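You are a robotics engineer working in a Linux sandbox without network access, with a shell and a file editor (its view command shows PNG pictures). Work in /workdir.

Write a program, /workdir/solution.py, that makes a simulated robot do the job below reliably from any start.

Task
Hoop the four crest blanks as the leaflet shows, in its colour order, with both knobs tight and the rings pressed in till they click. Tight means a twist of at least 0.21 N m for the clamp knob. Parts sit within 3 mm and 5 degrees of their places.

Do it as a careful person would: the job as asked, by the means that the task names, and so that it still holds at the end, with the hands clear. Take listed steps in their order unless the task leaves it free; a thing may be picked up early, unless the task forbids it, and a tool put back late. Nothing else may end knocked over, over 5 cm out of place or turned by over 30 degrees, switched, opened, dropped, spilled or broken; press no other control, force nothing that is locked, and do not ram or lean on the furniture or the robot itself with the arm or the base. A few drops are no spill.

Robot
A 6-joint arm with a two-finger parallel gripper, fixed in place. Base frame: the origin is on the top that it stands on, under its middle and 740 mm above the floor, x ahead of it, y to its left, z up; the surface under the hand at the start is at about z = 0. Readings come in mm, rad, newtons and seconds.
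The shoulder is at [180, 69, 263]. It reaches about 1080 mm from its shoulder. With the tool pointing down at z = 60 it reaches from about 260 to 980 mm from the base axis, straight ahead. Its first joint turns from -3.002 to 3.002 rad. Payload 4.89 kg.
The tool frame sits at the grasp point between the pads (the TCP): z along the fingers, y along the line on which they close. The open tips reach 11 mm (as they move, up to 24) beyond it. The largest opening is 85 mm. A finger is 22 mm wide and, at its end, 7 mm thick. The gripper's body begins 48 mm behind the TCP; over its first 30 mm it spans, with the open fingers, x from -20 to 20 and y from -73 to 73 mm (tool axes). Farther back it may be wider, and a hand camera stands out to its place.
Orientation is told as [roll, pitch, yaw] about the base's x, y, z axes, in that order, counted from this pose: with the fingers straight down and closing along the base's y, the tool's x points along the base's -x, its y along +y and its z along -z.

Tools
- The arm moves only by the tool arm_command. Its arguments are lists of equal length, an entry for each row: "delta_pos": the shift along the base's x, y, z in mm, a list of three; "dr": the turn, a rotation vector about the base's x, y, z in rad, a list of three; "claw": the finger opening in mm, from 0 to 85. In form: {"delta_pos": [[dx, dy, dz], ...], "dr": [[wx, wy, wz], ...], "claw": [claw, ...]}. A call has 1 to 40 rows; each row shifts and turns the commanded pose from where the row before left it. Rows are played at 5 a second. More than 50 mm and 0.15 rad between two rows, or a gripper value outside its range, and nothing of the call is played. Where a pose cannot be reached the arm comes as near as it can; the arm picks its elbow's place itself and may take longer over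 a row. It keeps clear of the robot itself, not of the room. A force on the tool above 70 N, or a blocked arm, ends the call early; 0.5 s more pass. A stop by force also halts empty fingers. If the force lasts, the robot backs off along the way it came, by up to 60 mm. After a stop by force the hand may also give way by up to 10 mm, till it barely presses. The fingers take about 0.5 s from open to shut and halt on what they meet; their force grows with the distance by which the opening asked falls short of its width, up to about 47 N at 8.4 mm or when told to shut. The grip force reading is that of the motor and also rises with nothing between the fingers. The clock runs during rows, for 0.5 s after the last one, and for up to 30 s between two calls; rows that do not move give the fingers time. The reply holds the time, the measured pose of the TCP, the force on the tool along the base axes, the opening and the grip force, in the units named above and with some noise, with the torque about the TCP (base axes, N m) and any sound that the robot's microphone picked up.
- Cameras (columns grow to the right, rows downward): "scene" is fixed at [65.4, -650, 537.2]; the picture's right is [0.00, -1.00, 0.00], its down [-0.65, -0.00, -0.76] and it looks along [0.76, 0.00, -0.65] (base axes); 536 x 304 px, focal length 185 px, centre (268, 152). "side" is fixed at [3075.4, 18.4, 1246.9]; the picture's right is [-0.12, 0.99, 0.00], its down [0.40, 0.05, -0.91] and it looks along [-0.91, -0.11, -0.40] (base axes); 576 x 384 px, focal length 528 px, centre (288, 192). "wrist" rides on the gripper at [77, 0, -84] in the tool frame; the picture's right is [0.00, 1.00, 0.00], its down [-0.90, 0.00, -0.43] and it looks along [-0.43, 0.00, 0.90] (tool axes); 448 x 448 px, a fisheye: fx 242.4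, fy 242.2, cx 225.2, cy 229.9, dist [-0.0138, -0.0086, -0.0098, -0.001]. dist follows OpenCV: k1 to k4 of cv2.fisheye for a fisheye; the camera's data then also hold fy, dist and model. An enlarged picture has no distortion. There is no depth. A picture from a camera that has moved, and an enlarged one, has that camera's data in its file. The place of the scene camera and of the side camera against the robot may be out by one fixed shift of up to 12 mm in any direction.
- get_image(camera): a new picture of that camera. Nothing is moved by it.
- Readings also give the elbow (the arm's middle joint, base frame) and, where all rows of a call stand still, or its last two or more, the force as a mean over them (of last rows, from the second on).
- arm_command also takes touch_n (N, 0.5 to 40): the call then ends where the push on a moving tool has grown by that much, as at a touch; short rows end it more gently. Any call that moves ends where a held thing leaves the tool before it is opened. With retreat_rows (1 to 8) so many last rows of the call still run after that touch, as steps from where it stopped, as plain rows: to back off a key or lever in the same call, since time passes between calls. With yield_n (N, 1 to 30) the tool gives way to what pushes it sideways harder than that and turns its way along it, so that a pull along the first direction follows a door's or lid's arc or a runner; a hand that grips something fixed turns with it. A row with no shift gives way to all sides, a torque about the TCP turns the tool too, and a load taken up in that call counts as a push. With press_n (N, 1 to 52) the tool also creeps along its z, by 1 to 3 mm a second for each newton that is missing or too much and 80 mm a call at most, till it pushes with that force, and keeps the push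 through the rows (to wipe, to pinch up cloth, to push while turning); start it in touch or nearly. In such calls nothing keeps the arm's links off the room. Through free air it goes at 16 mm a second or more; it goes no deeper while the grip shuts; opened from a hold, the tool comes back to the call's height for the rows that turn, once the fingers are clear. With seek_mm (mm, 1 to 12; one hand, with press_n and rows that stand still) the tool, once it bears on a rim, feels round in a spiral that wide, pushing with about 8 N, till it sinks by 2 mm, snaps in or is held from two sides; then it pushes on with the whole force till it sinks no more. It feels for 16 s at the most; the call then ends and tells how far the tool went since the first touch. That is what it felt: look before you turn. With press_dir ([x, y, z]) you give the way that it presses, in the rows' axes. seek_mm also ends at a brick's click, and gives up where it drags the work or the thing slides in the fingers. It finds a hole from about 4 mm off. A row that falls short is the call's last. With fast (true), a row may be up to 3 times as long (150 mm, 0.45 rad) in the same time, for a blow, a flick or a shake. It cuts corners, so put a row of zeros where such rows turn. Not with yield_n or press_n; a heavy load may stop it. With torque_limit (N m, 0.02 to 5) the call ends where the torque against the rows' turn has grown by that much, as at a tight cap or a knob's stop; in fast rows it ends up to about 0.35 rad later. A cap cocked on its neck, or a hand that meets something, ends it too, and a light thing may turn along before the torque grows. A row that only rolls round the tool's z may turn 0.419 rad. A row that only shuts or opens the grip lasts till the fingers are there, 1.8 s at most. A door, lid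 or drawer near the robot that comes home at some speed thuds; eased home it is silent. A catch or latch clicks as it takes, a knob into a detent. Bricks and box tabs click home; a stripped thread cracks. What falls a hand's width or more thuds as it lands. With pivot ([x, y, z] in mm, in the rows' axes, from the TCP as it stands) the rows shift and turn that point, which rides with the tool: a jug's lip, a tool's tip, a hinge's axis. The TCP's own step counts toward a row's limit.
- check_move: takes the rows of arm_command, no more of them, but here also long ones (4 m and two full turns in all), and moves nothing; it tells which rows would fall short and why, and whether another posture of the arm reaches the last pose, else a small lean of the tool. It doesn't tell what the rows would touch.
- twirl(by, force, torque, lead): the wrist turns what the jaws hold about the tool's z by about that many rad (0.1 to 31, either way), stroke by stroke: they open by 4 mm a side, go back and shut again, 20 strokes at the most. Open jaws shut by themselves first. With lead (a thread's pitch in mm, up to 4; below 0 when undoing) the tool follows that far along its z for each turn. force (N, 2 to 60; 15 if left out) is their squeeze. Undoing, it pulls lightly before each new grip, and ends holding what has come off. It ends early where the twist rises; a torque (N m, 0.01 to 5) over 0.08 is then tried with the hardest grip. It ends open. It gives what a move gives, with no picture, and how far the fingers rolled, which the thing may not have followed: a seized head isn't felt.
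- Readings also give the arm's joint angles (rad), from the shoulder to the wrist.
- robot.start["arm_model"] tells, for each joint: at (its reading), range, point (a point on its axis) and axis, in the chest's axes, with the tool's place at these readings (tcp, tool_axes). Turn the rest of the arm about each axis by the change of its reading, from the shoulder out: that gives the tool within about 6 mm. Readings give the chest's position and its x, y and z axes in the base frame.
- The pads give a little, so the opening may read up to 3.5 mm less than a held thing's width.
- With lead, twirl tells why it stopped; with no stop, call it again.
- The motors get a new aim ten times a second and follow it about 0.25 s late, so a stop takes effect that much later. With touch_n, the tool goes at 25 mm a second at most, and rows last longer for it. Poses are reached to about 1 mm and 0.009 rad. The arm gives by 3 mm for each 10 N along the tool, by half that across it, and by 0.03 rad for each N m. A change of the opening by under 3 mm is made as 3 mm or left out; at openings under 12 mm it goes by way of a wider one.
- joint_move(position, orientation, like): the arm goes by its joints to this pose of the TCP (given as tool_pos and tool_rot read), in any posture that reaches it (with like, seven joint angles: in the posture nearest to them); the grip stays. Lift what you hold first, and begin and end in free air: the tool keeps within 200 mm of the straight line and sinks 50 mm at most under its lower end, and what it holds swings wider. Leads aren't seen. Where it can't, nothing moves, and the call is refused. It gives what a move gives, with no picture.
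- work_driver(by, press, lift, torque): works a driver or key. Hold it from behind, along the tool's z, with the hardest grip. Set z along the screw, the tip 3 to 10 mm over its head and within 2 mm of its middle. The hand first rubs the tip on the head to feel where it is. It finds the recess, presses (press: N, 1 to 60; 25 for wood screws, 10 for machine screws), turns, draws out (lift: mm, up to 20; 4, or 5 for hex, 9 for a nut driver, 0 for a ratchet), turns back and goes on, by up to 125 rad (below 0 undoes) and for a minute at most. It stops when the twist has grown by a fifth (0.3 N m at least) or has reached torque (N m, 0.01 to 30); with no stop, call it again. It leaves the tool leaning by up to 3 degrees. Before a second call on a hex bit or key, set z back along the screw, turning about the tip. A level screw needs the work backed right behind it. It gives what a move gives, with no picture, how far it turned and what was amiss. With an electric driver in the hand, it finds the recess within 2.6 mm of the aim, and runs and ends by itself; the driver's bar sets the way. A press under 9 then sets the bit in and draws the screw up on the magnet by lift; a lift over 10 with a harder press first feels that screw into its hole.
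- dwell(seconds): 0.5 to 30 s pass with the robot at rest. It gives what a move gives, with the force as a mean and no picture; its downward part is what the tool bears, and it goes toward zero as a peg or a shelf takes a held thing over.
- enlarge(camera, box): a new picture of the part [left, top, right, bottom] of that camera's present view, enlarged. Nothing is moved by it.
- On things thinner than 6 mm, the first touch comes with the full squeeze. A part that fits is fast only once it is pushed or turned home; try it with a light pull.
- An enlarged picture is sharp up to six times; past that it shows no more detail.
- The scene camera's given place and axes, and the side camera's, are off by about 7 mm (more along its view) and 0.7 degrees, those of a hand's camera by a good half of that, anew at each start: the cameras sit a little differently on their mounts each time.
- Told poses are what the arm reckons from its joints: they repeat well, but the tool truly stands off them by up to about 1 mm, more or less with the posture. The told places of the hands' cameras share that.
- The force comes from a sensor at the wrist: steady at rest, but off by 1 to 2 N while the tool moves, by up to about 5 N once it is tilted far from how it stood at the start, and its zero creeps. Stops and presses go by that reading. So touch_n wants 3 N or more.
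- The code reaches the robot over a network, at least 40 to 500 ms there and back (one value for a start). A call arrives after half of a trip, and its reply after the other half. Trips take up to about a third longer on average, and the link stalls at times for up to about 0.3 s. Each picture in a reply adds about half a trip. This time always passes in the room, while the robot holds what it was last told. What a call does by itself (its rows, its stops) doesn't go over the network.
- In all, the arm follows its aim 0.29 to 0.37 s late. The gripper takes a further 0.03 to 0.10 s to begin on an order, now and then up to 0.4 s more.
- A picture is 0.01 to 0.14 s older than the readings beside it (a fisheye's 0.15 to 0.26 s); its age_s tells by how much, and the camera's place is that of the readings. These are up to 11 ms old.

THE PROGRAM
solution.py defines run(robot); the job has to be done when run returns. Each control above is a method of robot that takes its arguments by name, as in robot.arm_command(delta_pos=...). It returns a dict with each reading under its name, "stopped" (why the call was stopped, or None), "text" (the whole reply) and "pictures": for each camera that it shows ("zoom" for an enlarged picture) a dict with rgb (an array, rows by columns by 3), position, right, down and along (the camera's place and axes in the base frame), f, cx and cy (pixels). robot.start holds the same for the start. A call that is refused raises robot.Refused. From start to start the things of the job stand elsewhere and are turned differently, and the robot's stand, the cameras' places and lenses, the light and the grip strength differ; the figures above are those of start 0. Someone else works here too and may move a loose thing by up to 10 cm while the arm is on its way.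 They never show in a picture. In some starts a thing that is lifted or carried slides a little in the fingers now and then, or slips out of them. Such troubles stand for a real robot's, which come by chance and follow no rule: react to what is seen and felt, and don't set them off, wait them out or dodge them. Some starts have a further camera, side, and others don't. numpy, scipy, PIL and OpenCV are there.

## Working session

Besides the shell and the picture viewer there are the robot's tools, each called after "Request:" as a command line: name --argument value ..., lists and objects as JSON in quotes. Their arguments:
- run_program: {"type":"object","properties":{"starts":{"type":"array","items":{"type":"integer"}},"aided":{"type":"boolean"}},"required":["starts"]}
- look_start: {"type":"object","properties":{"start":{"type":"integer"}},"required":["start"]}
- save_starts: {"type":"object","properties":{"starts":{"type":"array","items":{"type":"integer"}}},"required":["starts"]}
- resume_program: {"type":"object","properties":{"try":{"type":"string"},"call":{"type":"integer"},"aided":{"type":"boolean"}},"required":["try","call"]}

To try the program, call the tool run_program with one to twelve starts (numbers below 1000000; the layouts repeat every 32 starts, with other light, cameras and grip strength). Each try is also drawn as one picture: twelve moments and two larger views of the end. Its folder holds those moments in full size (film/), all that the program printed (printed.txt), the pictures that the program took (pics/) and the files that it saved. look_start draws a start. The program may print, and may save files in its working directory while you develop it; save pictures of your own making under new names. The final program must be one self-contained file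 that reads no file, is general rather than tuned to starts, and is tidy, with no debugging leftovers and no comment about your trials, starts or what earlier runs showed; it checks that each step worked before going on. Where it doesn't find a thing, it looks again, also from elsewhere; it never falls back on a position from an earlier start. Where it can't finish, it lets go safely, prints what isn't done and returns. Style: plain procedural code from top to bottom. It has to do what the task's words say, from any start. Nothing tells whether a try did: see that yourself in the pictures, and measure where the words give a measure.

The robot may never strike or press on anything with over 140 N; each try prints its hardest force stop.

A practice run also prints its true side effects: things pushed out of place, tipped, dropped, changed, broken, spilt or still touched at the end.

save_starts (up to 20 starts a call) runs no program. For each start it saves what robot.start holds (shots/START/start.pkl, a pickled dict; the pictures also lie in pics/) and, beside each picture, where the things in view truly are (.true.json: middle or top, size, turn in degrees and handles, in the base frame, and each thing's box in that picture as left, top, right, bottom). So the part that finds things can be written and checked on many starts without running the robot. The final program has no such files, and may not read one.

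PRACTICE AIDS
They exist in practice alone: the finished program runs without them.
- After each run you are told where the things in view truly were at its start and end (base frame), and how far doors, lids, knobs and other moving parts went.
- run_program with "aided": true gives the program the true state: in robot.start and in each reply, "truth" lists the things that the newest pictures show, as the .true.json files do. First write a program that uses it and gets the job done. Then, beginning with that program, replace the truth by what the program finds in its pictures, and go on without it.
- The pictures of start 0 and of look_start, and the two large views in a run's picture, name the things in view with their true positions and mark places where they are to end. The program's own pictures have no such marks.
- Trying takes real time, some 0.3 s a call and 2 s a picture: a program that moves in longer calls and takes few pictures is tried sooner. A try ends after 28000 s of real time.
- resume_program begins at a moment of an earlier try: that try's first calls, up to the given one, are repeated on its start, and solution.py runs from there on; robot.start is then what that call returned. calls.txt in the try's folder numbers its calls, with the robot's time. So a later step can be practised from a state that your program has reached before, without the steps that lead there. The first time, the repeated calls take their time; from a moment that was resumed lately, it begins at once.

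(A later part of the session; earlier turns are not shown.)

```bash
cd /workdir && cat src/h_grip.py && ./mk.sh
```

```text
# ---------------------------------------------------------------- handling round parts

def on_plate(point):
    return (np.abs(inward(state["plate"], point))[:2] < [195, 45]).all()


def bedded(kind, pose):
    """Whether this is a disc that is not on a post or a knob, so that the finger tips can't pass below its rim."""
    height, stand = PARTS[kind]["height"], KNOB_TOP if on_plate(pose[1]) else POST_TOP
    return height < 5 and (tilt_of(pose[0]) > 0 or abs(pose[1][2] - height - stand) > 1)


def grasp_position(kind, pose, rotation):
    """The TCP's place for taking a part; a bedded disc is taken with the lower corners of leaning fingers."""
    part = PARTS[kind]
    (depth, up), aside = part["hold"], 0.0
    if bedded(kind, pose):
        depth, up, aside = part["height"], 2.0, 9 * np.sign(lean_of(pose[0].T @ rotation)[1])
    return outward(pose, -UP * depth) - rotation @ [aside, 0, up - tip_reach(part["width"])]


def plate_relief():
    """Points all over the top of the plate and of what is fixed on it."""
    points = grid(np.arange(-216, 217, 1.5), np.arange(-45, 46, 1.5), 0).reshape(-1, 3)
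    x, y, _ = points.T
    layers = [(np.abs(y) < 14, 4), (np.abs(x) < 195, PLATE_TOP), ((np.abs(x) < 130) & (np.abs(y - 35) < 5), FENCE_TOP),
              ((np.abs(x) < 186) & (np.abs(y) < 29), FLOOR)]
    layers += [(gap(points.T, stud) < 4, STUD_TOP) for stud in STUDS]
    layers += [((np.abs(gap(points.T, socket) - 24.3) < 1.7) & (np.abs(x - socket[0]) > 13), PLATE_TOP + COLLAR_TOP)
               for socket in SOCKETS]
    room = outward(state["plate"], points)
    layers += [(gap(room.T, place) < PARTS[kind]["width"] / 2, z)
               for kind, z in (("knob", KNOB_TOP), ("ring", RING_TOP)) for place in state["placed"][kind]]
    room[:, 2] = np.max([covered * z for covered, z in layers], 0)
    return room


def obstacles(kind, pose):
    """Points on the tops of the things round a part that stand higher than its lowest point."""
    top, radius = pose[1], PARTS[kind]["width"] / 2
    spots = [plate_relief(), state["clutter"][gap(state["clutter"].T, top) > radius + 7]]
    spots += [arc(other["top"], PARTS[other["kind"]]["width"] / 2, 80)[0] for other in state["loose"]
              if gap(other["top"], top) > 25 and other["score"] > 0.5]
    spots = np.concatenate(spots)
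    lowest = outward(pose, arc(-UP * PARTS[kind]["height"], radius, 24)[0])[:, 2].min()
    return spots[(gap(spots.T, top) < radius + 35) & (spots[:, 2] > lowest + 2.5)]


def grasp_rotation(kind, pose):
    """The hand's best rotation for taking a part: room for the fingers and the arm, little lean."""
    top, width = pose[1], PARTS[kind]["width"]
    near = obstacles(kind, pose)
    failed = [yaw for place, yaw in state["misses"] if gap(place, top) < 20]
    ranked = []
    angles = [angle for angle in np.linspace(-0.55, 0.55, 23) if abs(angle) > 0.12 or not bedded(kind, pose)]
    for swing, angle in itertools.product(np.arange(-2.55, 2.6, 0.15), angles):
        rotation = pose[0] @ leaning(heading(top) + swing, angle)
        position = grasp_position(kind, pose, rotation)
        if not (reachable(position, rotation) and reachable(at_height(position, clear_level()), rotation)):
            continue
        x, y, z = inward((rotation, position), near).T
        beyond = np.stack([np.abs(x) - 11, np.abs(np.abs(y) - width / 2 - 7) - 6, -tip_reach(width) - z])
        room = np.linalg.norm(np.maximum(beyond, 0), axis=0)
        again = sum(abs(np.sin(yaw - yaw_of(rotation))) < 0.4 for yaw in failed)
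        cost = 0.1 * (room == 0).sum() - room.min(initial=8) - min(arm_room(position, rotation), LEAFLET_ROOM)
        ranked.append((cost + 25 * abs(angle) + 0.7 * abs(swing) + 4 * again + 20 * abs(rotation[2, 1]), rotation))
    for _, rotation in sorted(ranked, key=lambda entry: entry[0])[:120]:
        if can_reach(grasp_position(kind, pose, rotation), rotation):
            return rotation
    raise Trouble("the " + kind + " is out of reach")


def measure(views, kind, guesses, span):
    """A round part's pose from close pictures; None if it is not there. Of two equal fits the less tilted is taken."""
    outline = round_outline(kind)
    if PARTS[kind]["flutes"]:
        guesses = [(rotation @ turn(k * np.pi / 16), top) for rotation, top in guesses for k in range(4)]
    spots = sorted((spot(views[0], guess, outline, span) for guess in guesses), key=lambda found: -found[1])
    free = range(6 if PARTS[kind]["flutes"] else 5)
    fits = [fit(views[:1], pose, outline, free, (2.0, 1.2, 0.7, 0.7)) for pose, _ in spots[:12]]
    if len(views) > 1:
        fits = [fit(views, pose, outline, free, (3.0, 1.5, 0.7)) for pose, _ in fits]
    pose, share = max(fits, key=lambda found: sum(contrast(view, found[0], outline) for view in views)
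                      - 0.06 * tilt_of(found[0][0]))
    print("  measure", kind, f"score {spots[0][1]:.2f} share {share:.2f} contrast {contrast(views[0], pose, outline):.2f}", pose[1], lean_of(pose[0]))  #DEV
    return pose if share > 0.4 and spots[0][1] > 0.3 else None


def identify(views, kind, tops, span):
    """The pose and the sort of a loose part, level or tilted, about one of these points; None if there is none."""
    tilts = [np.zeros(3)] + [angle * turn(way * np.pi / 3)[:, 0] for angle in (0.25, 0.5) for way in range(6)]
    pose = measure(views, kind, [(Rotation.from_rotvec(tilt).as_matrix(), top) for tilt in tilts for top in tops], span)
    if pose is None or tilt_of(pose[0]) > 0.9:
        return None
    seat = seen_at(views[0]["eye"], pose[1], PARTS[kind]["seat"])
    if abs(pose[1][2] - seat[2]) < 0.07 * (views[0]["eye"][2] - seat[2]) and any(
            gap(seat, place) < 3 for place in state["placed"][kind]):
        return None
    patch = grid(np.arange(-24, 25), np.arange(-24, 25), 0)
    sort = sort_of(kind, np.linalg.norm(patch, axis=-1), colours(views[0], outward(pose, patch)) / state["white"])
    return None if sort is None else ((pose[0] @ turn(-yaw_of(pose[0])), pose[1]), sort)


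def levelled(kind, pose, eye):
    """The pose set onto the nearest of the part's resting heights, or None if it does not lie level there."""
    part = PARTS[kind]
    z = part["height"] + min(part["rests"], key=lambda rest: abs(rest + part["height"] - pose[1][2]))
    if abs(pose[1][2] - z) < 2.2 + part["height"] / 12 and tilt_of(pose[0]) < 0.12:
        return np.eye(3), seen_at(eye, pose[1], z)
    return None


def locate(sighting):
    """The exact pose of a sighted part, from above it. One that does not lie level is seen from two places."""
    kind, top = sighting["kind"], sighting["top"]
    heights = [rest + PARTS[kind]["height"] for rest in PARTS[kind]["rests"]]
    views = [close_view(top, 50)]
    found = identify(views, kind, [top] + [at_height(top, z) for z in heights if abs(z - top[2]) > 6], 16)
    if found is not None and levelled(kind, found[0], views[0]["eye"]) is None:
        rotation, position = state["aim"]
        for way in ((1, 0, 0.3), (0, 1, 0.3), (0, -1, 0.3)):
            aside = position + 45 * turn(yaw_of(rotation)) @ way
            if reachable(aside, rotation) and arm_room(aside, rotation) > LEAFLET_ROOM:
                move(aside)
                found = identify(views + [close_view(found[0][1], 50)], kind, [found[0][1]], 6)
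                break
    if found is None or found[1] != sighting["sort"]:
        return None
    return levelled(kind, found[0], views[0]["eye"]) or found[0]


def search_near(kind, point):
    """Looks closely round the place where a part was last had, and notes such parts as are there."""
    state["claw"] = 85.0
    rotation = turn(yaw_of(state["plate"][0]) + np.pi / 2)
    stand_at(at_height(point + 40 * rotation[:, 0], 150), rotation)
    view = close_view(at_height(point, 20), 115)
    heights = PARTS[kind]["height"] + np.array([0, 14, 28])
    hints = []
    for z in heights:
        points, scores, _ = chart([view], z, PARTS[kind]["rims"])
        hints += [(scores[cell], seen_at(view["eye"], points[cell], heights[1])) for cell in peaks_of(scores, 0.2)]
    hints = [hint for _, hint in sorted(hints, key=lambda entry: -entry[0])]
    hints = [hint for index, hint in enumerate(hints) if all(gap(hint, other) > 10 for other in hints[:index])]
    for hint in hints[:12][::-1]:
        found = identify([view], kind, [seen_at(view["eye"], hint, z) for z in heights], 9)
        if found is not None and leaflet_room(found[0][1]) > 10:
            (_, top), sort = found
            print("  found near", kind, top, round(tilt_of(found[0][0]), 2))  #DEV
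            state["loose"] = [other for other in state["loose"] if gap(other["top"], top) > 20]
            state["loose"].append({"kind": kind, "top": top, "sort": sort, "score": 1.0})


def holds():
    return state["held"] is not None and abs(state["now"]["width"] - state["held"]["width"]) < 2.5


def resists():
    """Whether the held part stays down under a light pull."""
    start = hand()[1]
    move(start + UP * 14, step=1.0, touch_n=9)
    print("  pull", hand()[1][2] - start[2], state["now"]["ft_force"], state["now"]["stopped"])  #DEV
    return hand()[1][2] < start[2] + 4


def grip(kind, pose, rotation):
    """Lowers the fingers round a part and closes them; beside a bedded disc they go down until they touch."""
    part, position = PARTS[kind], grasp_position(kind, pose, rotation)
    opening = state["claw"] = part["width"] + (4 if bedded(kind, pose) else 10)
    go(at_height(position, position[2] + 20), rotation)
    touched = feel_down(position[2], 1.0 if bedded(kind, pose) else 2.5, 4)
    print("  grip: touched", touched, "top up the fingers", inward(hand(), pose[1]) + UP * tip_reach(opening))  #DEV
    if inward(hand(), pose[1])[2] + tip_reach(opening) < -1:
        return False
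    if touched:
        move(hand()[1] + UP * (-1 if bedded(kind, pose) else tip_reach(part["width"]) - tip_reach(opening)))
    set_claw(part["claw"])
    if abs(state["now"]["width"] - part["width"]) > 2.5:
        set_claw(opening)
        return False
    rim = carried(relative(hand(), pose), (np.eye(3), -UP * part["height"]))[1]
    state["held"] = {"kind": kind, "pose": relative(hand(), pose), "width": state["now"]["width"], "origin": hand(),
                     "opening": opening, "below": max(-rim[2], tip_reach(part["width"]) + 11 * tilt_of(rotation))}
    return True


def slide_free(kind, pose, rotation, tries):
    """Moves a disc downhill and away from its neighbours: by turns pushed at its rim and dragged by its face."""
    top, near = pose[1], obstacles(kind, pose)
    way = max(arc([0, 0, 0], 25, 16)[0], key=lambda way: gap(near.T, top + way).min(initial=45) + way @ pose[0][:, 2]
              - on_plate(top) * way @ state["plate"][0][:, 1] + min(leaflet_room(top + way), 60))
    way = turn((0, 1, -1)[tries // 2 % 3]) @ way
    at_rim = (tries + (tilt_of(pose[0]) > 0.1)) % 2
    corner = [9 * np.sign(lean_of(pose[0].T @ rotation)[1]), 0, -tip_reach(14)]
    start = top - 1.7 * way * at_rim - rotation @ corner
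    rise(clear_level())
    state["claw"] = 14.0
    go(at_height(start, clear_level()), rotation)
    touched = feel_down(start[2] - 5, 2.0, 4)
    if at_rim:
        move(hand()[1] + 2.2 * way + 0.7 * UP, step=3.0, touch_n=8)
    elif touched:
        play(np.tile(way / 10, (10, 1)), np.zeros((10, 3)), press_n=4, press_dir=[0, 0, -1])
    print("  slid", way, "rim", at_rim, "touched", touched, hand()[1] + rotation @ corner - top, state["now"]["ft_force"], state["now"]["stopped"])  #DEV
    state["last"] = kind, top + way


def take(sighting):
    """Goes to a sighted part, looks at it closely and grips it."""
    kind, pose = sighting["kind"], (np.eye(3), sighting["top"])
    state["loose"] = [other for other in state["loose"] if gap(other["top"], sighting["top"]) > 20]
    state["claw"], state["last"] = PARTS[kind]["width"] + 10, (kind, sighting["top"])
    rotation = grasp_rotation(kind, pose)
    travel(at_height(grasp_position(kind, pose, rotation), clear_level()), rotation)
    seen, pose = pose, locate(sighting)
    if pose is None:
        state["empty"].append(sighting)
        raise Trouble("no " + kind + " where one was seen")
    if tilt_of(pose[0]) > 0 or np.linalg.norm(pose[1] - seen[1]) > 4 or bedded(kind, pose) != bedded(kind, seen):
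        rotation = grasp_rotation(kind, pose)
        travel(at_height(grasp_position(kind, pose, rotation), clear_level()), rotation)
    print("  take", kind, pose[1], "bedded", bedded(kind, pose), "swing", round(wrap(yaw_of(rotation) - heading(pose[1])), 2), "lean", lean_of(rotation))  #DEV
    tries = sum(gap(place, pose[1]) < 10 for place, _ in state["misses"])
    state["misses"].append((pose[1], yaw_of(rotation)))
    if not grip(kind, pose, rotation):
        if bedded(kind, pose):
            slide_free(kind, pose, rotation, tries)
        raise Trouble("the " + kind + " was not gripped")


def regrip(kind):
    """Lays a disc that sits off the fingers' middle on a knob, and takes it there anew."""
    knob = min(state["placed"]["knob"], key=lambda place: gap(place, hand()[1]))
    hold_over(knob, along_plate(knob))
    regard_held()
    lower_onto(knob, NUDGES[0], KNOB_TOP, 4, 3)
    release(PARTS[kind]["width"] + 10)
    rise(clear_level())
    if not grip(kind, (np.eye(3), at_height(knob, KNOB_TOP + PARTS[kind]["height"])), turn(yaw_of(state["aim"][0]))):
        raise Trouble("the " + kind + " was not gripped on the knob")
    rise(clear_level())


def hold_over(place, yaws, sweep=0.0):
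    """Carries the held part, level, to above the place, with the first yaw from which it can be turned by the sweep."""
    axis = state["held"]["pose"][0][:, 2]

    def pose_at(yaw, z):
        rotation = leaning(yaw, np.arctan2(axis[0], axis[2]))
        return at_height(place - rotation @ state["held"]["pose"][1], z), rotation

    def fault(yaw):
        poses = [pose_at(yaw - part * sweep, clear_level() - 25) for part in np.linspace(0, 1, 9)]
        return 5 * sum(not reachable(*pose) for pose in poses) - min(LEAFLET_ROOM, *(arm_room(*pose) for pose in poses))

    for yaw in sorted(yaws, key=fault):
        if reachable(*pose_at(yaw, clear_level())) and can_reach(*pose_at(yaw, clear_level() - 30)):
            return travel(*pose_at(yaw, clear_level()))
    raise Trouble("the place is out of reach")


def regard_held():
    """Measures how the part sits between the fingers now."""
    held = state["held"]
    if not holds():
        raise Trouble("the " + held["kind"] + " slipped out")
    guess = carried(hand(), held["pose"])
    view = close_view(guess[1], 42)
    pose = measure([view], held["kind"], [(guess[0], guess[1] + UP * slid) for slid in (0, -2.5, 2.5, -5, 5, 8)], 9)
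    if pose is None:
        raise Trouble("the " + held["kind"] + " can't be made out in the fingers")
    pose, rotation, top = relative(hand(), pose), *held["pose"]
    print("  in hand: moved", pose[1] - top, "axis", pose[0][:, 2] - rotation[:, 2], truth_in_hand())  #DEV
    if pose[0][:, 2] @ rotation[:, 2] > np.cos(0.04):
        depth = (pose[1][2] + top[2]) / 2 if abs(pose[1][2] - top[2]) < 1.5 else pose[1][2]
        pose = rotation, seen_at(inward(hand(), view["eye"]), pose[1], depth)
    held["pose"] = pose


def lower_onto(place, nudge, rim, sink, force):
    """Centres the held part over the nudged place and lowers it until it touches. Gives the height of its underside."""
    held = state["held"]
    place = place + turn(yaw_of(state["aim"][0])) @ nudge
    axis = held["pose"][0][:, 2]
    underside = outward(held["pose"], -UP * PARTS[held["kind"]]["height"])
    rotation = leaning(yaw_of(state["aim"][0]), np.arctan2(axis[0], axis[2]))
    position = at_height(place, rim + 4) - rotation @ underside
    settle(position, rotation)
    print("  settled: off", (outward(hand(), underside) - place)[:2])  #DEV
    if held["kind"] != "knob":
        # A slight tilt about the TCP makes up for what the arm's steps leave over.
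        lever, short = hand()[0] @ underside, at_height(place - outward(hand(), underside), 0)
        tilt = np.clip(np.cross(lever, short) / (lever @ lever), -0.03, 0.03) * [1, 1, 0]
        move(state["aim"][1], Rotation.from_rotvec(tilt).as_matrix() @ state["aim"][0])
        print("  tilted: off", (outward(hand(), underside) - place)[:2])  #DEV
    feel_down(position[2] - 4 - sink, 1.0, force)
    print("  lowered: off", (outward(hand(), underside) - place)[:2], "underside", outward(hand(), underside)[2].round(2))  #DEV
    return outward(hand(), underside)[2]


def release(opening):
    if state["held"] is not None and state["held"]["kind"] in PARTS:
        # A part that has slipped out lies some way back along its path.
        back = at_height(state["held"]["origin"][1] - hand()[1], 0) * (not holds())
        state["last"] = state["held"]["kind"], hand()[1] + back * 40 / max(40, np.linalg.norm(back))
    state["held"] = None
    set_claw(opening)


def let_go():
    """Puts back what the hand still holds, opens it and lifts it clear."""
    if holds():
        rotation, position = state["held"]["origin"]
        with contextlib.suppress(Trouble):
            travel(at_height(position, max(clear_level(), position[2] + 15)), rotation)
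        with contextlib.suppress(Trouble):
            feel_down(position[2] - 2, 2.0, 4)
    with contextlib.suppress(Trouble):
        if state["held"] is not None:
            release(state["held"]["opening"])
        elif state["now"]["finger_force"] > 3:
            release(min(85.0, state["now"]["width"] + 6))
        rise(clear_level())
```

Request:
run_program --starts '[18,21]' --aided true

```text
start 18: the program ran to its end; ended at 1375 s after 504 calls; force stops 0; side effects: none; picture: runs/040_start18/film.png
truly, at the start (base frame, mm): crest frame middle [508.0, -221.0, 16.0], turned -47.0 degrees; backing disc middle [895.0, -243.0, 20.0], turned 156.0 degrees; crest blank middle [398.0, 113.0, 21.0], turned 120.0 degrees; backing disc middle [864.0, -311.0, 20.0], turned 156.0 degrees; crest blank middle [528.0, 188.0, 21.0], turned 120.0 degrees; backing disc middle [833.0, -380.0, 20.0], turned 156.0 degrees; crest blank middle [333.0, 76.0, 21.0], turned 120.0 degrees; backing disc middle [802.0, -448.0, 20.0], turned 156.0 degrees; crest blank middle [463.0, 151.0, 21.0], turned 120.0 degrees; clamp knob middle [845.0, -140.0, 11.0], turned 82.0 degrees; clamp knob middle [580.0, 127.0, 11.0], turned -179.0 degrees; hoop ring middle [743.0, -95.0, 7.0], turned 131.0 degrees; hoop ring middle [777.0, 4.0, 7.0], turned -25.0 degrees; hoop ring middle [636.0, 30.0, 7.0], turned 123.0 degrees; hoop ring middle [643.0, 159.0, 7.0], turned 37.0 degrees; blank board middle [431.0, 132.0, 10.0], turned 120.0 degrees
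truly, at the end (base frame, mm): crest frame middle [619.0, -88.0, 20.0], turned 135.0 degrees; backing disc middle [690.0, -161.0, 18.0], turned 136.0 degrees; crest blank middle [690.0, -161.0, 21.0], turned 78.0 degrees; backing disc middle [643.0, -112.0, 18.0], turned 143.0 degrees; crest blank middle [643.0, -113.0, 21.0], turned 68.0 degrees; backing disc middle [594.0, -65.0, 18.0], turned 145.0 degrees; crest blank middle [333.0, 76.0, 21.0], turned 120.0 degrees; backing disc middle [547.0, -16.0, 18.0], turned 150.0 degrees; crest blank middle [463.0, 151.0, 21.0], turned 120.0 degrees; clamp knob middle [729.0, -216.0, 28.0], turned 98.0 degrees; clamp knob middle [491.0, 22.0, 28.0], turned 180.0 degrees; hoop ring middle [743.0, -95.0, 7.0], turned 131.0 degrees; hoop ring middle [777.0, 4.0, 7.0], turned -25.0 degrees; hoop ring middle [636.0, 30.0, 7.0], turned 123.0 degrees; hoop ring middle [643.0, 159.0, 7.0], turned 37.0 degrees; backing board middle [848.0, -346.0, 10.0], turned 156.0 degrees

start 21: the program ran to its end; ended at 1160 s after 396 calls; force stops 0; side effects: none; picture: runs/040_start21/film.png
truly, at the start (base frame, mm): crest frame middle [472.0, -231.0, 20.0], turned 172.0 degrees; backing disc middle [788.0, -48.0, 20.0], turned -165.0 degrees; crest blank middle [171.0, -208.0, 21.0], turned -179.0 degrees; backing disc middle [807.0, -120.0, 20.0], turned -165.0 degrees; crest blank middle [167.0, -58.0, 21.0], turned -179.0 degrees; backing disc middle [827.0, -193.0, 20.0], turned -165.0 degrees; crest blank middle [173.0, -283.0, 21.0], turned -179.0 degrees; backing disc middle [847.0, -265.0, 20.0], turned -165.0 degrees; crest blank middle [169.0, -133.0, 21.0], turned -179.0 degrees; clamp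 knob middle [689.0, -29.0, 11.0], turned 179.0 degrees; clamp knob middle [384.0, -63.0, 11.0], turned 53.0 degrees; hoop ring middle [661.0, -328.0, 7.0], turned 179.0 degrees; hoop ring middle [478.0, -37.0, 7.0], turned -10.0 degrees; hoop ring middle [593.0, -19.0, 7.0], turned -69.0 degrees; hoop ring middle [274.0, -7.0, 7.0], turned -178.0 degrees
truly, at the end (base frame, mm): crest frame middle [500.0, -125.0, 20.0], turned 180.0 degrees; backing disc middle [602.0, -125.0, 18.0], turned -151.0 degrees; crest blank middle [171.0, -208.0, 21.0], turned -179.0 degrees; backing disc middle [534.0, -126.0, 18.0], turned -147.0 degrees; crest blank middle [167.0, -58.0, 21.0], turned -179.0 degrees; backing disc middle [466.0, -124.0, 18.0], turned -141.0 degrees; crest blank middle [173.0, -283.0, 21.0], turned -179.0 degrees; backing disc middle [397.0, -124.0, 18.0], turned -137.0 degrees; crest blank middle [169.0, -133.0, 21.0], turned -179.0 degrees; clamp knob middle [668.0, -137.0, 28.0], turned -174.0 degrees; clamp knob middle [332.0, -137.0, 28.0], turned 98.0 degrees; hoop ring middle [661.0, -328.0, 7.0], turned 179.0 degrees; hoop ring middle [478.0, -37.0, 7.0], turned -10.0 degrees; hoop ring middle [593.0, -19.0, 7.0], turned -69.0 degrees; hoop ring middle [274.0, -7.0, 7.0], turned -178.0 degrees; blank board middle [170.0, -171.0, 10.0], turned -179.0 degrees
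```

```bash
cd /workdir && ls runs/040_start18 | head -40; cut -c1-260 runs/040_start18/log.txt | grep -v "settled\|tilted\|lowered" | head -150
```

```text
calls.log
calls.txt
dump.pkl
film
film.png
log.txt
pics
point_0.pkl
point_214.pkl
point_240.pkl
point_272.pkl
point_304.pkl
point_312.pkl
point_332.pkl
point_351.pkl
point_370.pkl
point_392.pkl
point_414.pkl
point_433.pkl
printed.txt
solution.py
[0] STEP finding the plate and reading the leaflet 0
[39] calibrate 0.9969135802469136 [-2.63 -1.2  -1.03 -1.98 -1.78  4.21 -2.73  1.07 -2.26] 0.04522715611197725
[66] drawing [223.63 299.81  59.  ] 68 [0.   2.92 2.22 2.19] [0.74 0.17 0.33 0.39] 0.62 -0.06 0.03
[66] drawing [127.22 308.62  59.  ] 80 [ 0.17 -2.27  1.03 -1.57] [0.08 0.13 0.18 0.17] -0.03 -0.03 0.7
[66] drawing [ 27.91 279.06  59.  ] 79 [ 0.06 -0.94  0.7  -0.74] [0.44 0.08 0.43 0.13] 0.18 -0.03 0.2
[72] drawing [ 23.61 278.94  59.  ] 73 [ 0.06 -1.13  0.73 -1.  ] [0.44 0.08 0.43 0.12] 0.21 -0.03 0.13
[72] drawing [-74.59 278.28  59.  ] 77 [0.16 0.2  0.21 0.17] [0.35 0.26 0.25 0.3 ] 0.2 -0.03 0.01
[78] drawing [123.08 310.16  59.  ] 87 [ 0.32 -2.36  0.84 -1.39] [0.07 0.07 0.19 0.16] -0.03 -0.03 0.52
[83] drawing [127.95 305.88  59.  ] 78 [ 0.18 -2.31  1.05 -1.47] [0.06 0.08 0.17 0.15] -0.03 -0.03 0.84
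[83] drawing [ 27.15 281.28  59.  ] 77 [ 0.06 -0.81  0.69 -0.86] [0.44 0.1  0.42 0.14] 0.2 -0.03 0.04
[88] drawing [ 28.27 275.86  59.  ] 80 [ 0.05 -0.76  0.66 -0.49] [0.44 0.09 0.42 0.14] 0.13 -0.03 0.27
[93] TROUBLE get_bearings () the colour order could not be read from the leaflet
[136] calibrate 0.9969135802469136 [-2.78 -0.99 -1.02 -0.41 -1.67  4.11 -2.36 -2.59  3.18] 0.09370678356803808
[163] drawing [127.51 308.1   59.  ] 80 [ 0.1  -2.2   1.01 -1.49] [0.08 0.12 0.18 0.17] -0.03 -0.03 0.71
[163] drawing [ 28.37 278.58  59.  ] 78 [ 0.06 -0.75  0.69 -0.7 ] [0.45 0.1  0.43 0.13] 0.18 -0.04 0.06
[169] drawing [ 23.9  278.43  59.  ] 72 [ 0.06 -1.28  0.76 -0.99] [0.45 0.07 0.43 0.12] 0.21 -0.04 0.28
[169] drawing [-74.33 277.99  59.  ] 77 [0.14 0.17 0.18 0.17] [0.35 0.31 0.27 0.3 ] 0.2 -0.04 0.0
[179] drawing [127.87 304.98  59.  ] 78 [ 0.23 -2.38  1.05 -1.55] [0.05 0.07 0.18 0.16] -0.03 -0.03 0.82
[179] drawing [ 27.49 280.29  59.  ] 77 [ 0.05 -0.85  0.66 -0.67] [0.45 0.08 0.42 0.14] 0.2 -0.03 0.18
[184] drawing [ 28.89 274.58  59.  ] 80 [ 0.06 -0.64  0.67 -0.51] [0.45 0.1  0.42 0.13] 0.14 -0.03 0.13
[189] TROUBLE get_bearings () the colour order could not be read from the leaflet
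[232] calibrate 0.9335180055401662 [-3.05 -0.81 -0.81  0.85 -0.15  4.54 -2.96 -2.41 -0.14] 0.07962452758524208
[259] drawing [223.06 298.15  59.  ] 68 [-0.   -3.12  2.23  2.2 ] [0.76 0.2  0.32 0.39] 0.62 -0.07 0.03
[259] drawing [126.98 306.44  59.  ] 79 [ 0.14 -2.23  1.07 -1.54] [0.09 0.16 0.2  0.17] -0.03 -0.03 0.69
[259] drawing [ 27.99 277.28  59.  ] 78 [ 0.06 -0.84  0.71 -0.72] [0.44 0.08 0.41 0.12] 0.17 -0.04 0.12
[265] drawing [ 23.43 277.35  59.  ] 72 [ 0.06 -1.03  0.76 -1.04] [0.43 0.09 0.43 0.12] 0.22 -0.04 0.01
[265] drawing [-74.53 277.01  59.  ] 77 [0.16 0.15 0.19 0.21] [0.35 0.31 0.28 0.23] 0.2 -0.04 0.01
[275] drawing [127.62 304.17  59.  ] 78 [ 0.13 -2.38  1.06 -1.57] [0.06 0.07 0.17 0.18] -0.03 -0.03 0.81
[275] drawing [ 27.38 279.76  59.  ] 77 [ 0.05 -1.07  0.67 -0.66] [0.43 0.08 0.42 0.14] 0.19 -0.03 0.41
[280] drawing [ 28.91 273.72  59.  ] 79 [ 0.06 -0.95  0.7  -0.6 ] [0.44 0.08 0.41 0.15] 0.14 -0.03 0.35
[285] TROUBLE get_bearings () the colour order could not be read from the leaflet
[328] calibrate 0.9969325153374233 [-2.59 -0.88 -0.96  0.19 -2.11  4.7  -3.17 -2.1   1.56] 0.11664292506713991
[356] drawing [126.99 307.49  59.  ] 79 [ 0.18 -2.3   1.04 -1.43] [0.09 0.12 0.21 0.17] -0.03 -0.04 0.86
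[356] drawing [ 27.99 278.14  59.  ] 78 [ 0.07 -0.8   0.68 -0.76] [0.45 0.09 0.41 0.12] 0.18 -0.03 0.04
[362] drawing [ 23.82 278.51  59.  ] 72 [ 0.07 -1.41  0.76 -1.04] [0.44 0.07 0.43 0.12] 0.21 -0.04 0.37
[362] drawing [-74.27 277.93  59.  ] 77 [0.15 0.2  0.17 0.18] [0.35 0.27 0.29 0.27] 0.2 -0.04 0.0
[371] drawing [127.62 304.4   59.  ] 78 [ 0.2  -2.28  1.   -1.5 ] [0.08 0.09 0.17 0.16] -0.03 -0.03 0.78
[371] drawing [ 27.1  280.01  59.  ] 77 [ 0.05 -1.06  0.67 -0.79] [0.44 0.09 0.41 0.13] 0.2 -0.03 0.28
[376] drawing [ 28.7  274.62  59.  ] 80 [ 0.06 -0.83  0.7  -0.55] [0.44 0.09 0.41 0.12] 0.14 -0.03 0.28
[382] TROUBLE get_bearings () the colour order could not be read from the leaflet
[424] calibrate 0.996996996996997 [-2.6  -1.15 -0.97 -1.04 -1.73  3.73 -3.49 -2.64  3.43] 0.06093574338684604
[452] drawing [224.48 298.9   59.  ] 69 [-0.   -2.25  1.24  2.19] [0.76 0.33 0.26 0.37] 0.62 -0.06 0.95
[452] stock knob [ 846. -138.   22.]0.71 [579. 128.  22.]0.66
[452] stock backing [ 865. -310.   21.]0.92 [ 895. -241.   21.]0.91 [ 834. -378.   21.]0.91 [ 803. -446.   21.]0.91 [742. -92.   2.]0.38
[452] stock blank [528. 189.  22.]0.80 [399. 115.  22.]0.75 [ 531. -247.   22.]0.51 [ 437. -146.   22.]0.51 [ 485. -195.   22.]0.50 [ 569. -299.    3.]0.46
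[452] stock ring [638.  32.  15.]0.85 [744. -94.  15.]0.84 [778.   6.  15.]0.83 [643. 161.  15.]0.78 [ 805. -452.   15.]0.38 [529. 190.  15.]0.37 [ 868. -313.   15.]0.36 [ 899. -245.   15.]0.34 [ 836. -382.   15.]0.34 [ 846. -139.   15.]0.25 [581. 128.  15.]0.
[452] stock frame [ 510.22 -218.13   12.  ]
[452] STEP frame 214
[467]   frame [-15.54 169.96   8.51] yaw 177.95 [311.78  -2.73   0.  ] share 0.92 [1.22 0.02]
[490]   frame in hand [ 0.77 -0.95  0.15] [ 7.82 -0.03 -7.76] share 0.84
[509]   frame [ 0.1   0.37 12.15] yaw -0.11 [-3.87 -0.05 -0.  ] share 0.90 [0.56 0.01]
[509] STEP knob 1 240
[517]   measure knob score 0.78 share 0.85 contrast 0.75 [ 845.36 -138.25   23.32] [-0.01  0.01 -0.  ]
[517]   take knob [ 846.07 -138.49   22.  ] bedded False swing 0.0 lean [0. 0. 0.]
[525]   grip: touched False top up the fingers [-0.32  0.26 11.28]
[532]   measure knob score 0.64 share 0.85 contrast 0.73 [ 730.69 -214.16   67.81] [ 0.   -0.01 -0.  ]
[532]   in hand: moved [ 1.31 -0.08  0.01] axis [-0.01 -0.   -0.  ] TRUTH clamp knob [-0.47  0.48  0.2 ] tilt 1
[545]   pull 0.0 [-1.1, -3.0, 0.7] stopped in row 8: the force on the tool changed by as much as was asked; the commanded pose now lies on the row's line, as far along as the tool got
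[558]   height 45.940524096682005
[706]   height 39.940524096682
[708] STEP knob 2 272
[712]   measure knob score 0.72 share 0.85 contrast 0.73 [579.82 128.08  23.03] [-0.  0. -0.]
[712]   take knob [580.42 128.08  22.  ] bedded False swing 0.0 lean [0. 0. 0.]
[719]   grip: touched False top up the fingers [-0.11  0.71 11.88]
[726]   measure knob score 0.69 share 0.90 contrast 0.75 [493.42  23.18  66.62] [-0.   -0.01  0.  ]
[726]   in hand: moved [ 1.23 -0.34 -0.29] axis [-0.01 -0.   -0.  ] TRUTH clamp knob [-0.53  0.23  0.1 ] tilt 0
[738]   pull 0.0 [-1.6, -4.0, 0.5] stopped in row 6: the force on the tool changed by as much as was asked; the commanded pose now lies on the row's line, as far along as the tool got
[751]   height 44.699999999999996
[897]   height 38.6
[899] STEP finding the sockets 304
[902]   socket [-0.19  0.33 12.  ] share 0.80
[904]   socket [-0.17  0.01 12.  ] share 0.76
[907]   socket [-0.19  0.07 12.  ] share 0.80
[910]   socket [-0.22 -0.13 12.  ] share 0.84
[910] STEP backing 1 312
[914]   measure backing score 0.87 share 0.82 contrast 0.81 [ 894.79 -241.79   21.87] [-0.01 -0.02  0.  ]
[914]   take backing [ 895.25 -241.99   21.  ] bedded False swing 0.0 lean [0. 0. 0.]
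[920]   grip: touched False top up the fingers [-0.76 -0.51  2.48]
[927]   measure backing score 0.74 share 0.71 contrast 0.69 [ 692.35 -159.18   49.12] [-0.03 -0.03 -0.  ]
[927]   in hand: moved [-0.15  1.23 -0.17] axis [-0.04  0.01 -0.  ] TRUTH backing disc [ 0.18  0.4  -0.3 ] tilt 0
[948]   height 19.03847802028717
[950] STEP backing 2 332
[953]   measure backing score 0.86 share 0.82 contrast 0.81 [ 864.01 -310.37   21.58] [-0.02 -0.02  0.  ]
[953]   take backing [ 864.3  -310.53   21.  ] bedded False swing 0.0 lean [0. 0. 0.]
[959]   grip: touched False top up the fingers [-0.21 -0.04  2.68]
[966]   measure backing score 0.70 share 0.74 contrast 0.72 [ 643.84 -111.14   49.3 ] [-0.01 -0.01 -0.  ]
[966]   in hand: moved [0.24 0.71 0.5 ] axis [-0.01  0.   -0.  ] TRUTH backing disc [ 0.25 -0.49  0.2 ] tilt 0
[985]   height 18.63847802028717
[987] STEP backing 3 351
[991]   measure backing score 0.86 share 0.82 contrast 0.81 [ 833.15 -378.67   21.67] [-0.02 -0.02 -0.  ]
[991]   take backing [ 833.47 -378.88   21.  ] bedded False swing 0.0 lean [0. 0. 0.]
[996]   grip: touched False top up the fingers [0.67 0.45 2.18]
[1004]   measure backing score 0.68 share 0.72 contrast 0.66 [594.88 -63.57  49.09] [-0.03 -0.03  0.  ]
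[1004]   in hand: moved [ 0.31  0.35 -0.01] axis [-0.04  0.01 -0.  ] TRUTH backing disc [ 0.   -0.58  0.9 ] tilt 0
[1024]   height 18.73847802028717
[1025] STEP backing 4 370
[1032]   measure backing score 0.86 share 0.79 contrast 0.81 [ 802.42 -446.66   21.88] [-0.02 -0.02 -0.  ]
[1032]   take backing [ 802.81 -446.98   21.  ] bedded False swing 0.0 lean [0. 0. 0.]
[1037]   grip: touched False top up the fingers [ 0.62 -0.11  2.48]
[1048]   measure backing score 0.69 share 0.73 contrast 0.69 [548.77 -14.69  50.23] [ 0.01 -0.01 -0.  ]
[1048]   in hand: moved [0.87 0.87 0.43] axis [-0.01 -0.01 -0.  ] TRUTH backing disc [-0.16 -0.6   0.2 ] tilt 1
[1068]   height 19.13847802028717
[1070] STEP blank 1 392
[1075]   measure blank score 0.67 share 0.78 contrast 0.66 [399.26 114.63  21.25] [-0.01  0.02  0.  ]
[1075]   take blank [398.83 114.65  22.  ] bedded False swing 0.0 lean [0. 0. 0.]
[1081]   grip: touched False top up the fingers [-0.02 -0.43  3.89]
[1090]   measure blank score 0.63 share 0.79 contrast 0.68 [ 692.43 -159.44   50.15] [ 0.03  0.   -0.  ]
[1090]   in hand: moved [ 0.89  0.82 -0.45] axis [ 0.   -0.03 -0.  ] TRUTH crest blank [ 0.27 -0.59 -0.1 ] tilt 2
[1110]   height 21.838478020287173
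[1112] STEP blank 2 414
[1116]   measure blank score 0.69 share 0.75 contrast 0.65 [529.21 189.33  21.54] [-0.01  0.02 -0.  ]
[1116]   take blank [528.95 189.29  22.  ] bedded False swing -0.0 lean [ 0.  0. -0.]
[1122]   grip: touched False top up the fingers [0.18 0.24 3.28]
[1129]   measure blank score 0.63 share 0.80 contrast 0.65 [ 643.43 -111.81   49.27] [0.   0.02 0.  ]
[1129]   in hand: moved [ 0.14  0.36 -0.73] axis [ 0.01 -0.01 -0.  ] TRUTH crest blank [-0.73 -0.78 -0.5 ] tilt 1
[1148]   height 21.63847802028717
[1149] STEP blank 3 433
[1149] TROUBLE fill_socket ('blank', 2) no blank was found
[1171] stock knob [ 977. -599.   34.]0.33
[1171] stock backing [745. -93.   2.]0.39 [641.  29.   2.]0.35 [ 473. -465.   21.]0.45
[1171] stock blank
[1171] stock ring [778.   6.  15.]0.87 [643. 161.  15.]0.81 [636.  32.  15.]0.81 [744. -94.  15.]0.80 [592. -64.  15.]0.39 [ 477. -463.   27.]0.11
[1171] stock frame [619.36 -87.45  12.  ]
[1171] TROUBLE fill_socket ('blank', 2) no blank was found
[1203] stock knob
[1203] stock backing [776.   4.  12.]0.42 [642. 162.   2.]0.40
[1203] stock blank
[1203] stock ring [743. -93.  15.]0.85 [638.  32.  15.]0.82 [643. 161.  15.]0.75 [778.   6.  15.]0.67 [549. -13.  27.]0.34
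[1203] stock frame [619.36 -87.48  12.  ]
[1203] TROUBLE fill_socket ('blank', 2) no blank was found
[1235] stock knob
[1235] stock backing [635.  29.  12.]0.44 [746. -92.   2.]0.34
[1235] stock blank
[1235] stock ring [778.   6.  15.]0.85 [643. 161.  15.]0.82 [744. -94.  15.]0.78 [636.  32.  15.]0.74
[1235] stock frame [619.55 -87.2   12.  ]
[1235] TROUBLE fill_socket ('blank', 2) no blank was found
[1267] stock knob
[1267] stock backing [743. -93.   2.]0.36
[1267] stock blank
[1267] stock ring [636.  32.  15.]0.85 [744. -94.  15.]0.84 [778.   6.  15.]0.82 [643. 161.  15.]0.75 [544. -14.  15.]0.37
[1267] stock frame [620.07 -86.76  12.  ]
[1267] TROUBLE fill_socket ('blank', 2) no blank was found
[1299] stock knob
[1299] stock backing [745. -93.   2.]0.41 [641.  29.   2.]0.34 [ 469. -468.   21.]0.44
[1299] stock blank
[1299] stock ring [778.   6.  15.]0.86 [643. 161.  15.]0.81 [636.  32.  15.]0.81 [743. -93.  15.]0.79 [ 474. -462.   27.]0.12
[1299] stock frame [620.03 -86.79  12.  ]
[1299] TROUBLE fill_socket ('blank', 2) no blank was found
[1330] stock knob
[1330] stock backing [776.   4.  12.]0.42 [636.  34.   2.]0.40 [643. 163.   2.]0.39 [746. -92.   2.]0.35
```

```bash
cd /workdir && cut -c1-260 runs/040_start21/log.txt | grep -v "settled\|tilted\|lowered" | (head -20; echo ...; sed -n '/STEP blank 1/,$p')
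```

```text
[0] STEP finding the plate and reading the leaflet 0
[37] calibrate 0.9966996699669967 [  1.7   -3.64  -1.09  -3.46 -10.48  -0.75   2.34   3.34  -5.02] 0.03619912610728804
[67] drawing [111.24 289.75  59.  ] 78 [ 0.01 -2.28  0.78 -1.47] [0.82 0.36 0.79 0.29] 0.65 -0.02 0.77
[67] stock knob [688. -29.  22.]0.70 [384. -64.  22.]0.68
[67] stock backing [788. -48.  21.]0.87 [ 846. -265.   21.]0.87 [ 808. -120.   21.]0.87 [ 826. -192.   21.]0.86 [590. -21.  12.]0.44
[67] stock blank [ 173. -284.   22.]0.67 [ 171. -209.   22.]0.66 [ 171. -134.   22.]0.66
[67] stock ring [478. -38.  15.]0.88 [ 662. -328.   15.]0.87 [274.  -7.  15.]0.82 [593. -19.  15.]0.77 [ 850. -267.   15.]0.35 [790. -46.  15.]0.33 [ 810. -120.   15.]0.32 [ 826. -195.   15.]0.31 [688. -29.  15.]0.25 [384. -63.  15.]0.24
[67] stock frame [ 471.44 -231.75   12.  ]
[67] STEP frame 30
[82]   frame [ 28.3  106.31  12.21] yaw 172.02 [ 7.95 -1.34 -0.  ] share 0.84 [0.01 1.39]
[100]   frame in hand [0.51 0.14 0.4 ] [ 2.04 -1.05 -2.49] share 0.90
[114]   frame [ 0.3   0.36 12.03] yaw -0.27 [ 0.03 -0.6   0.  ] share 0.87 [0.44 0.02]
[114] STEP knob 1 56
[121]   measure knob score 0.80 share 0.90 contrast 0.77 [687.81 -28.62  23.38] [-0.   -0.01  0.  ]
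[121]   take knob [688.62 -28.84  22.  ] bedded False swing -0.0 lean [0. 0. 0.]
[128]   grip: touched False top up the fingers [ 0.36  0.41 11.68]
[136]   measure knob score 0.68 share 0.89 contrast 0.78 [ 667.59 -137.81   66.95] [-0.02 -0.   -0.  ]
[136]   in hand: moved [-0.22 -0.22 -0.15] axis [-0.01  0.02 -0.  ] TRUTH clamp knob [-0.14 -0.66 -0.1 ] tilt 1
[151]   pull 0.0 [-0.7, -0.3, -1.0] stopped in row 9: the force on the tool changed by as much as was asked; the commanded pose now lies on the row's line, as far along as the tool got
[163]   height 45.540524096682
...
```

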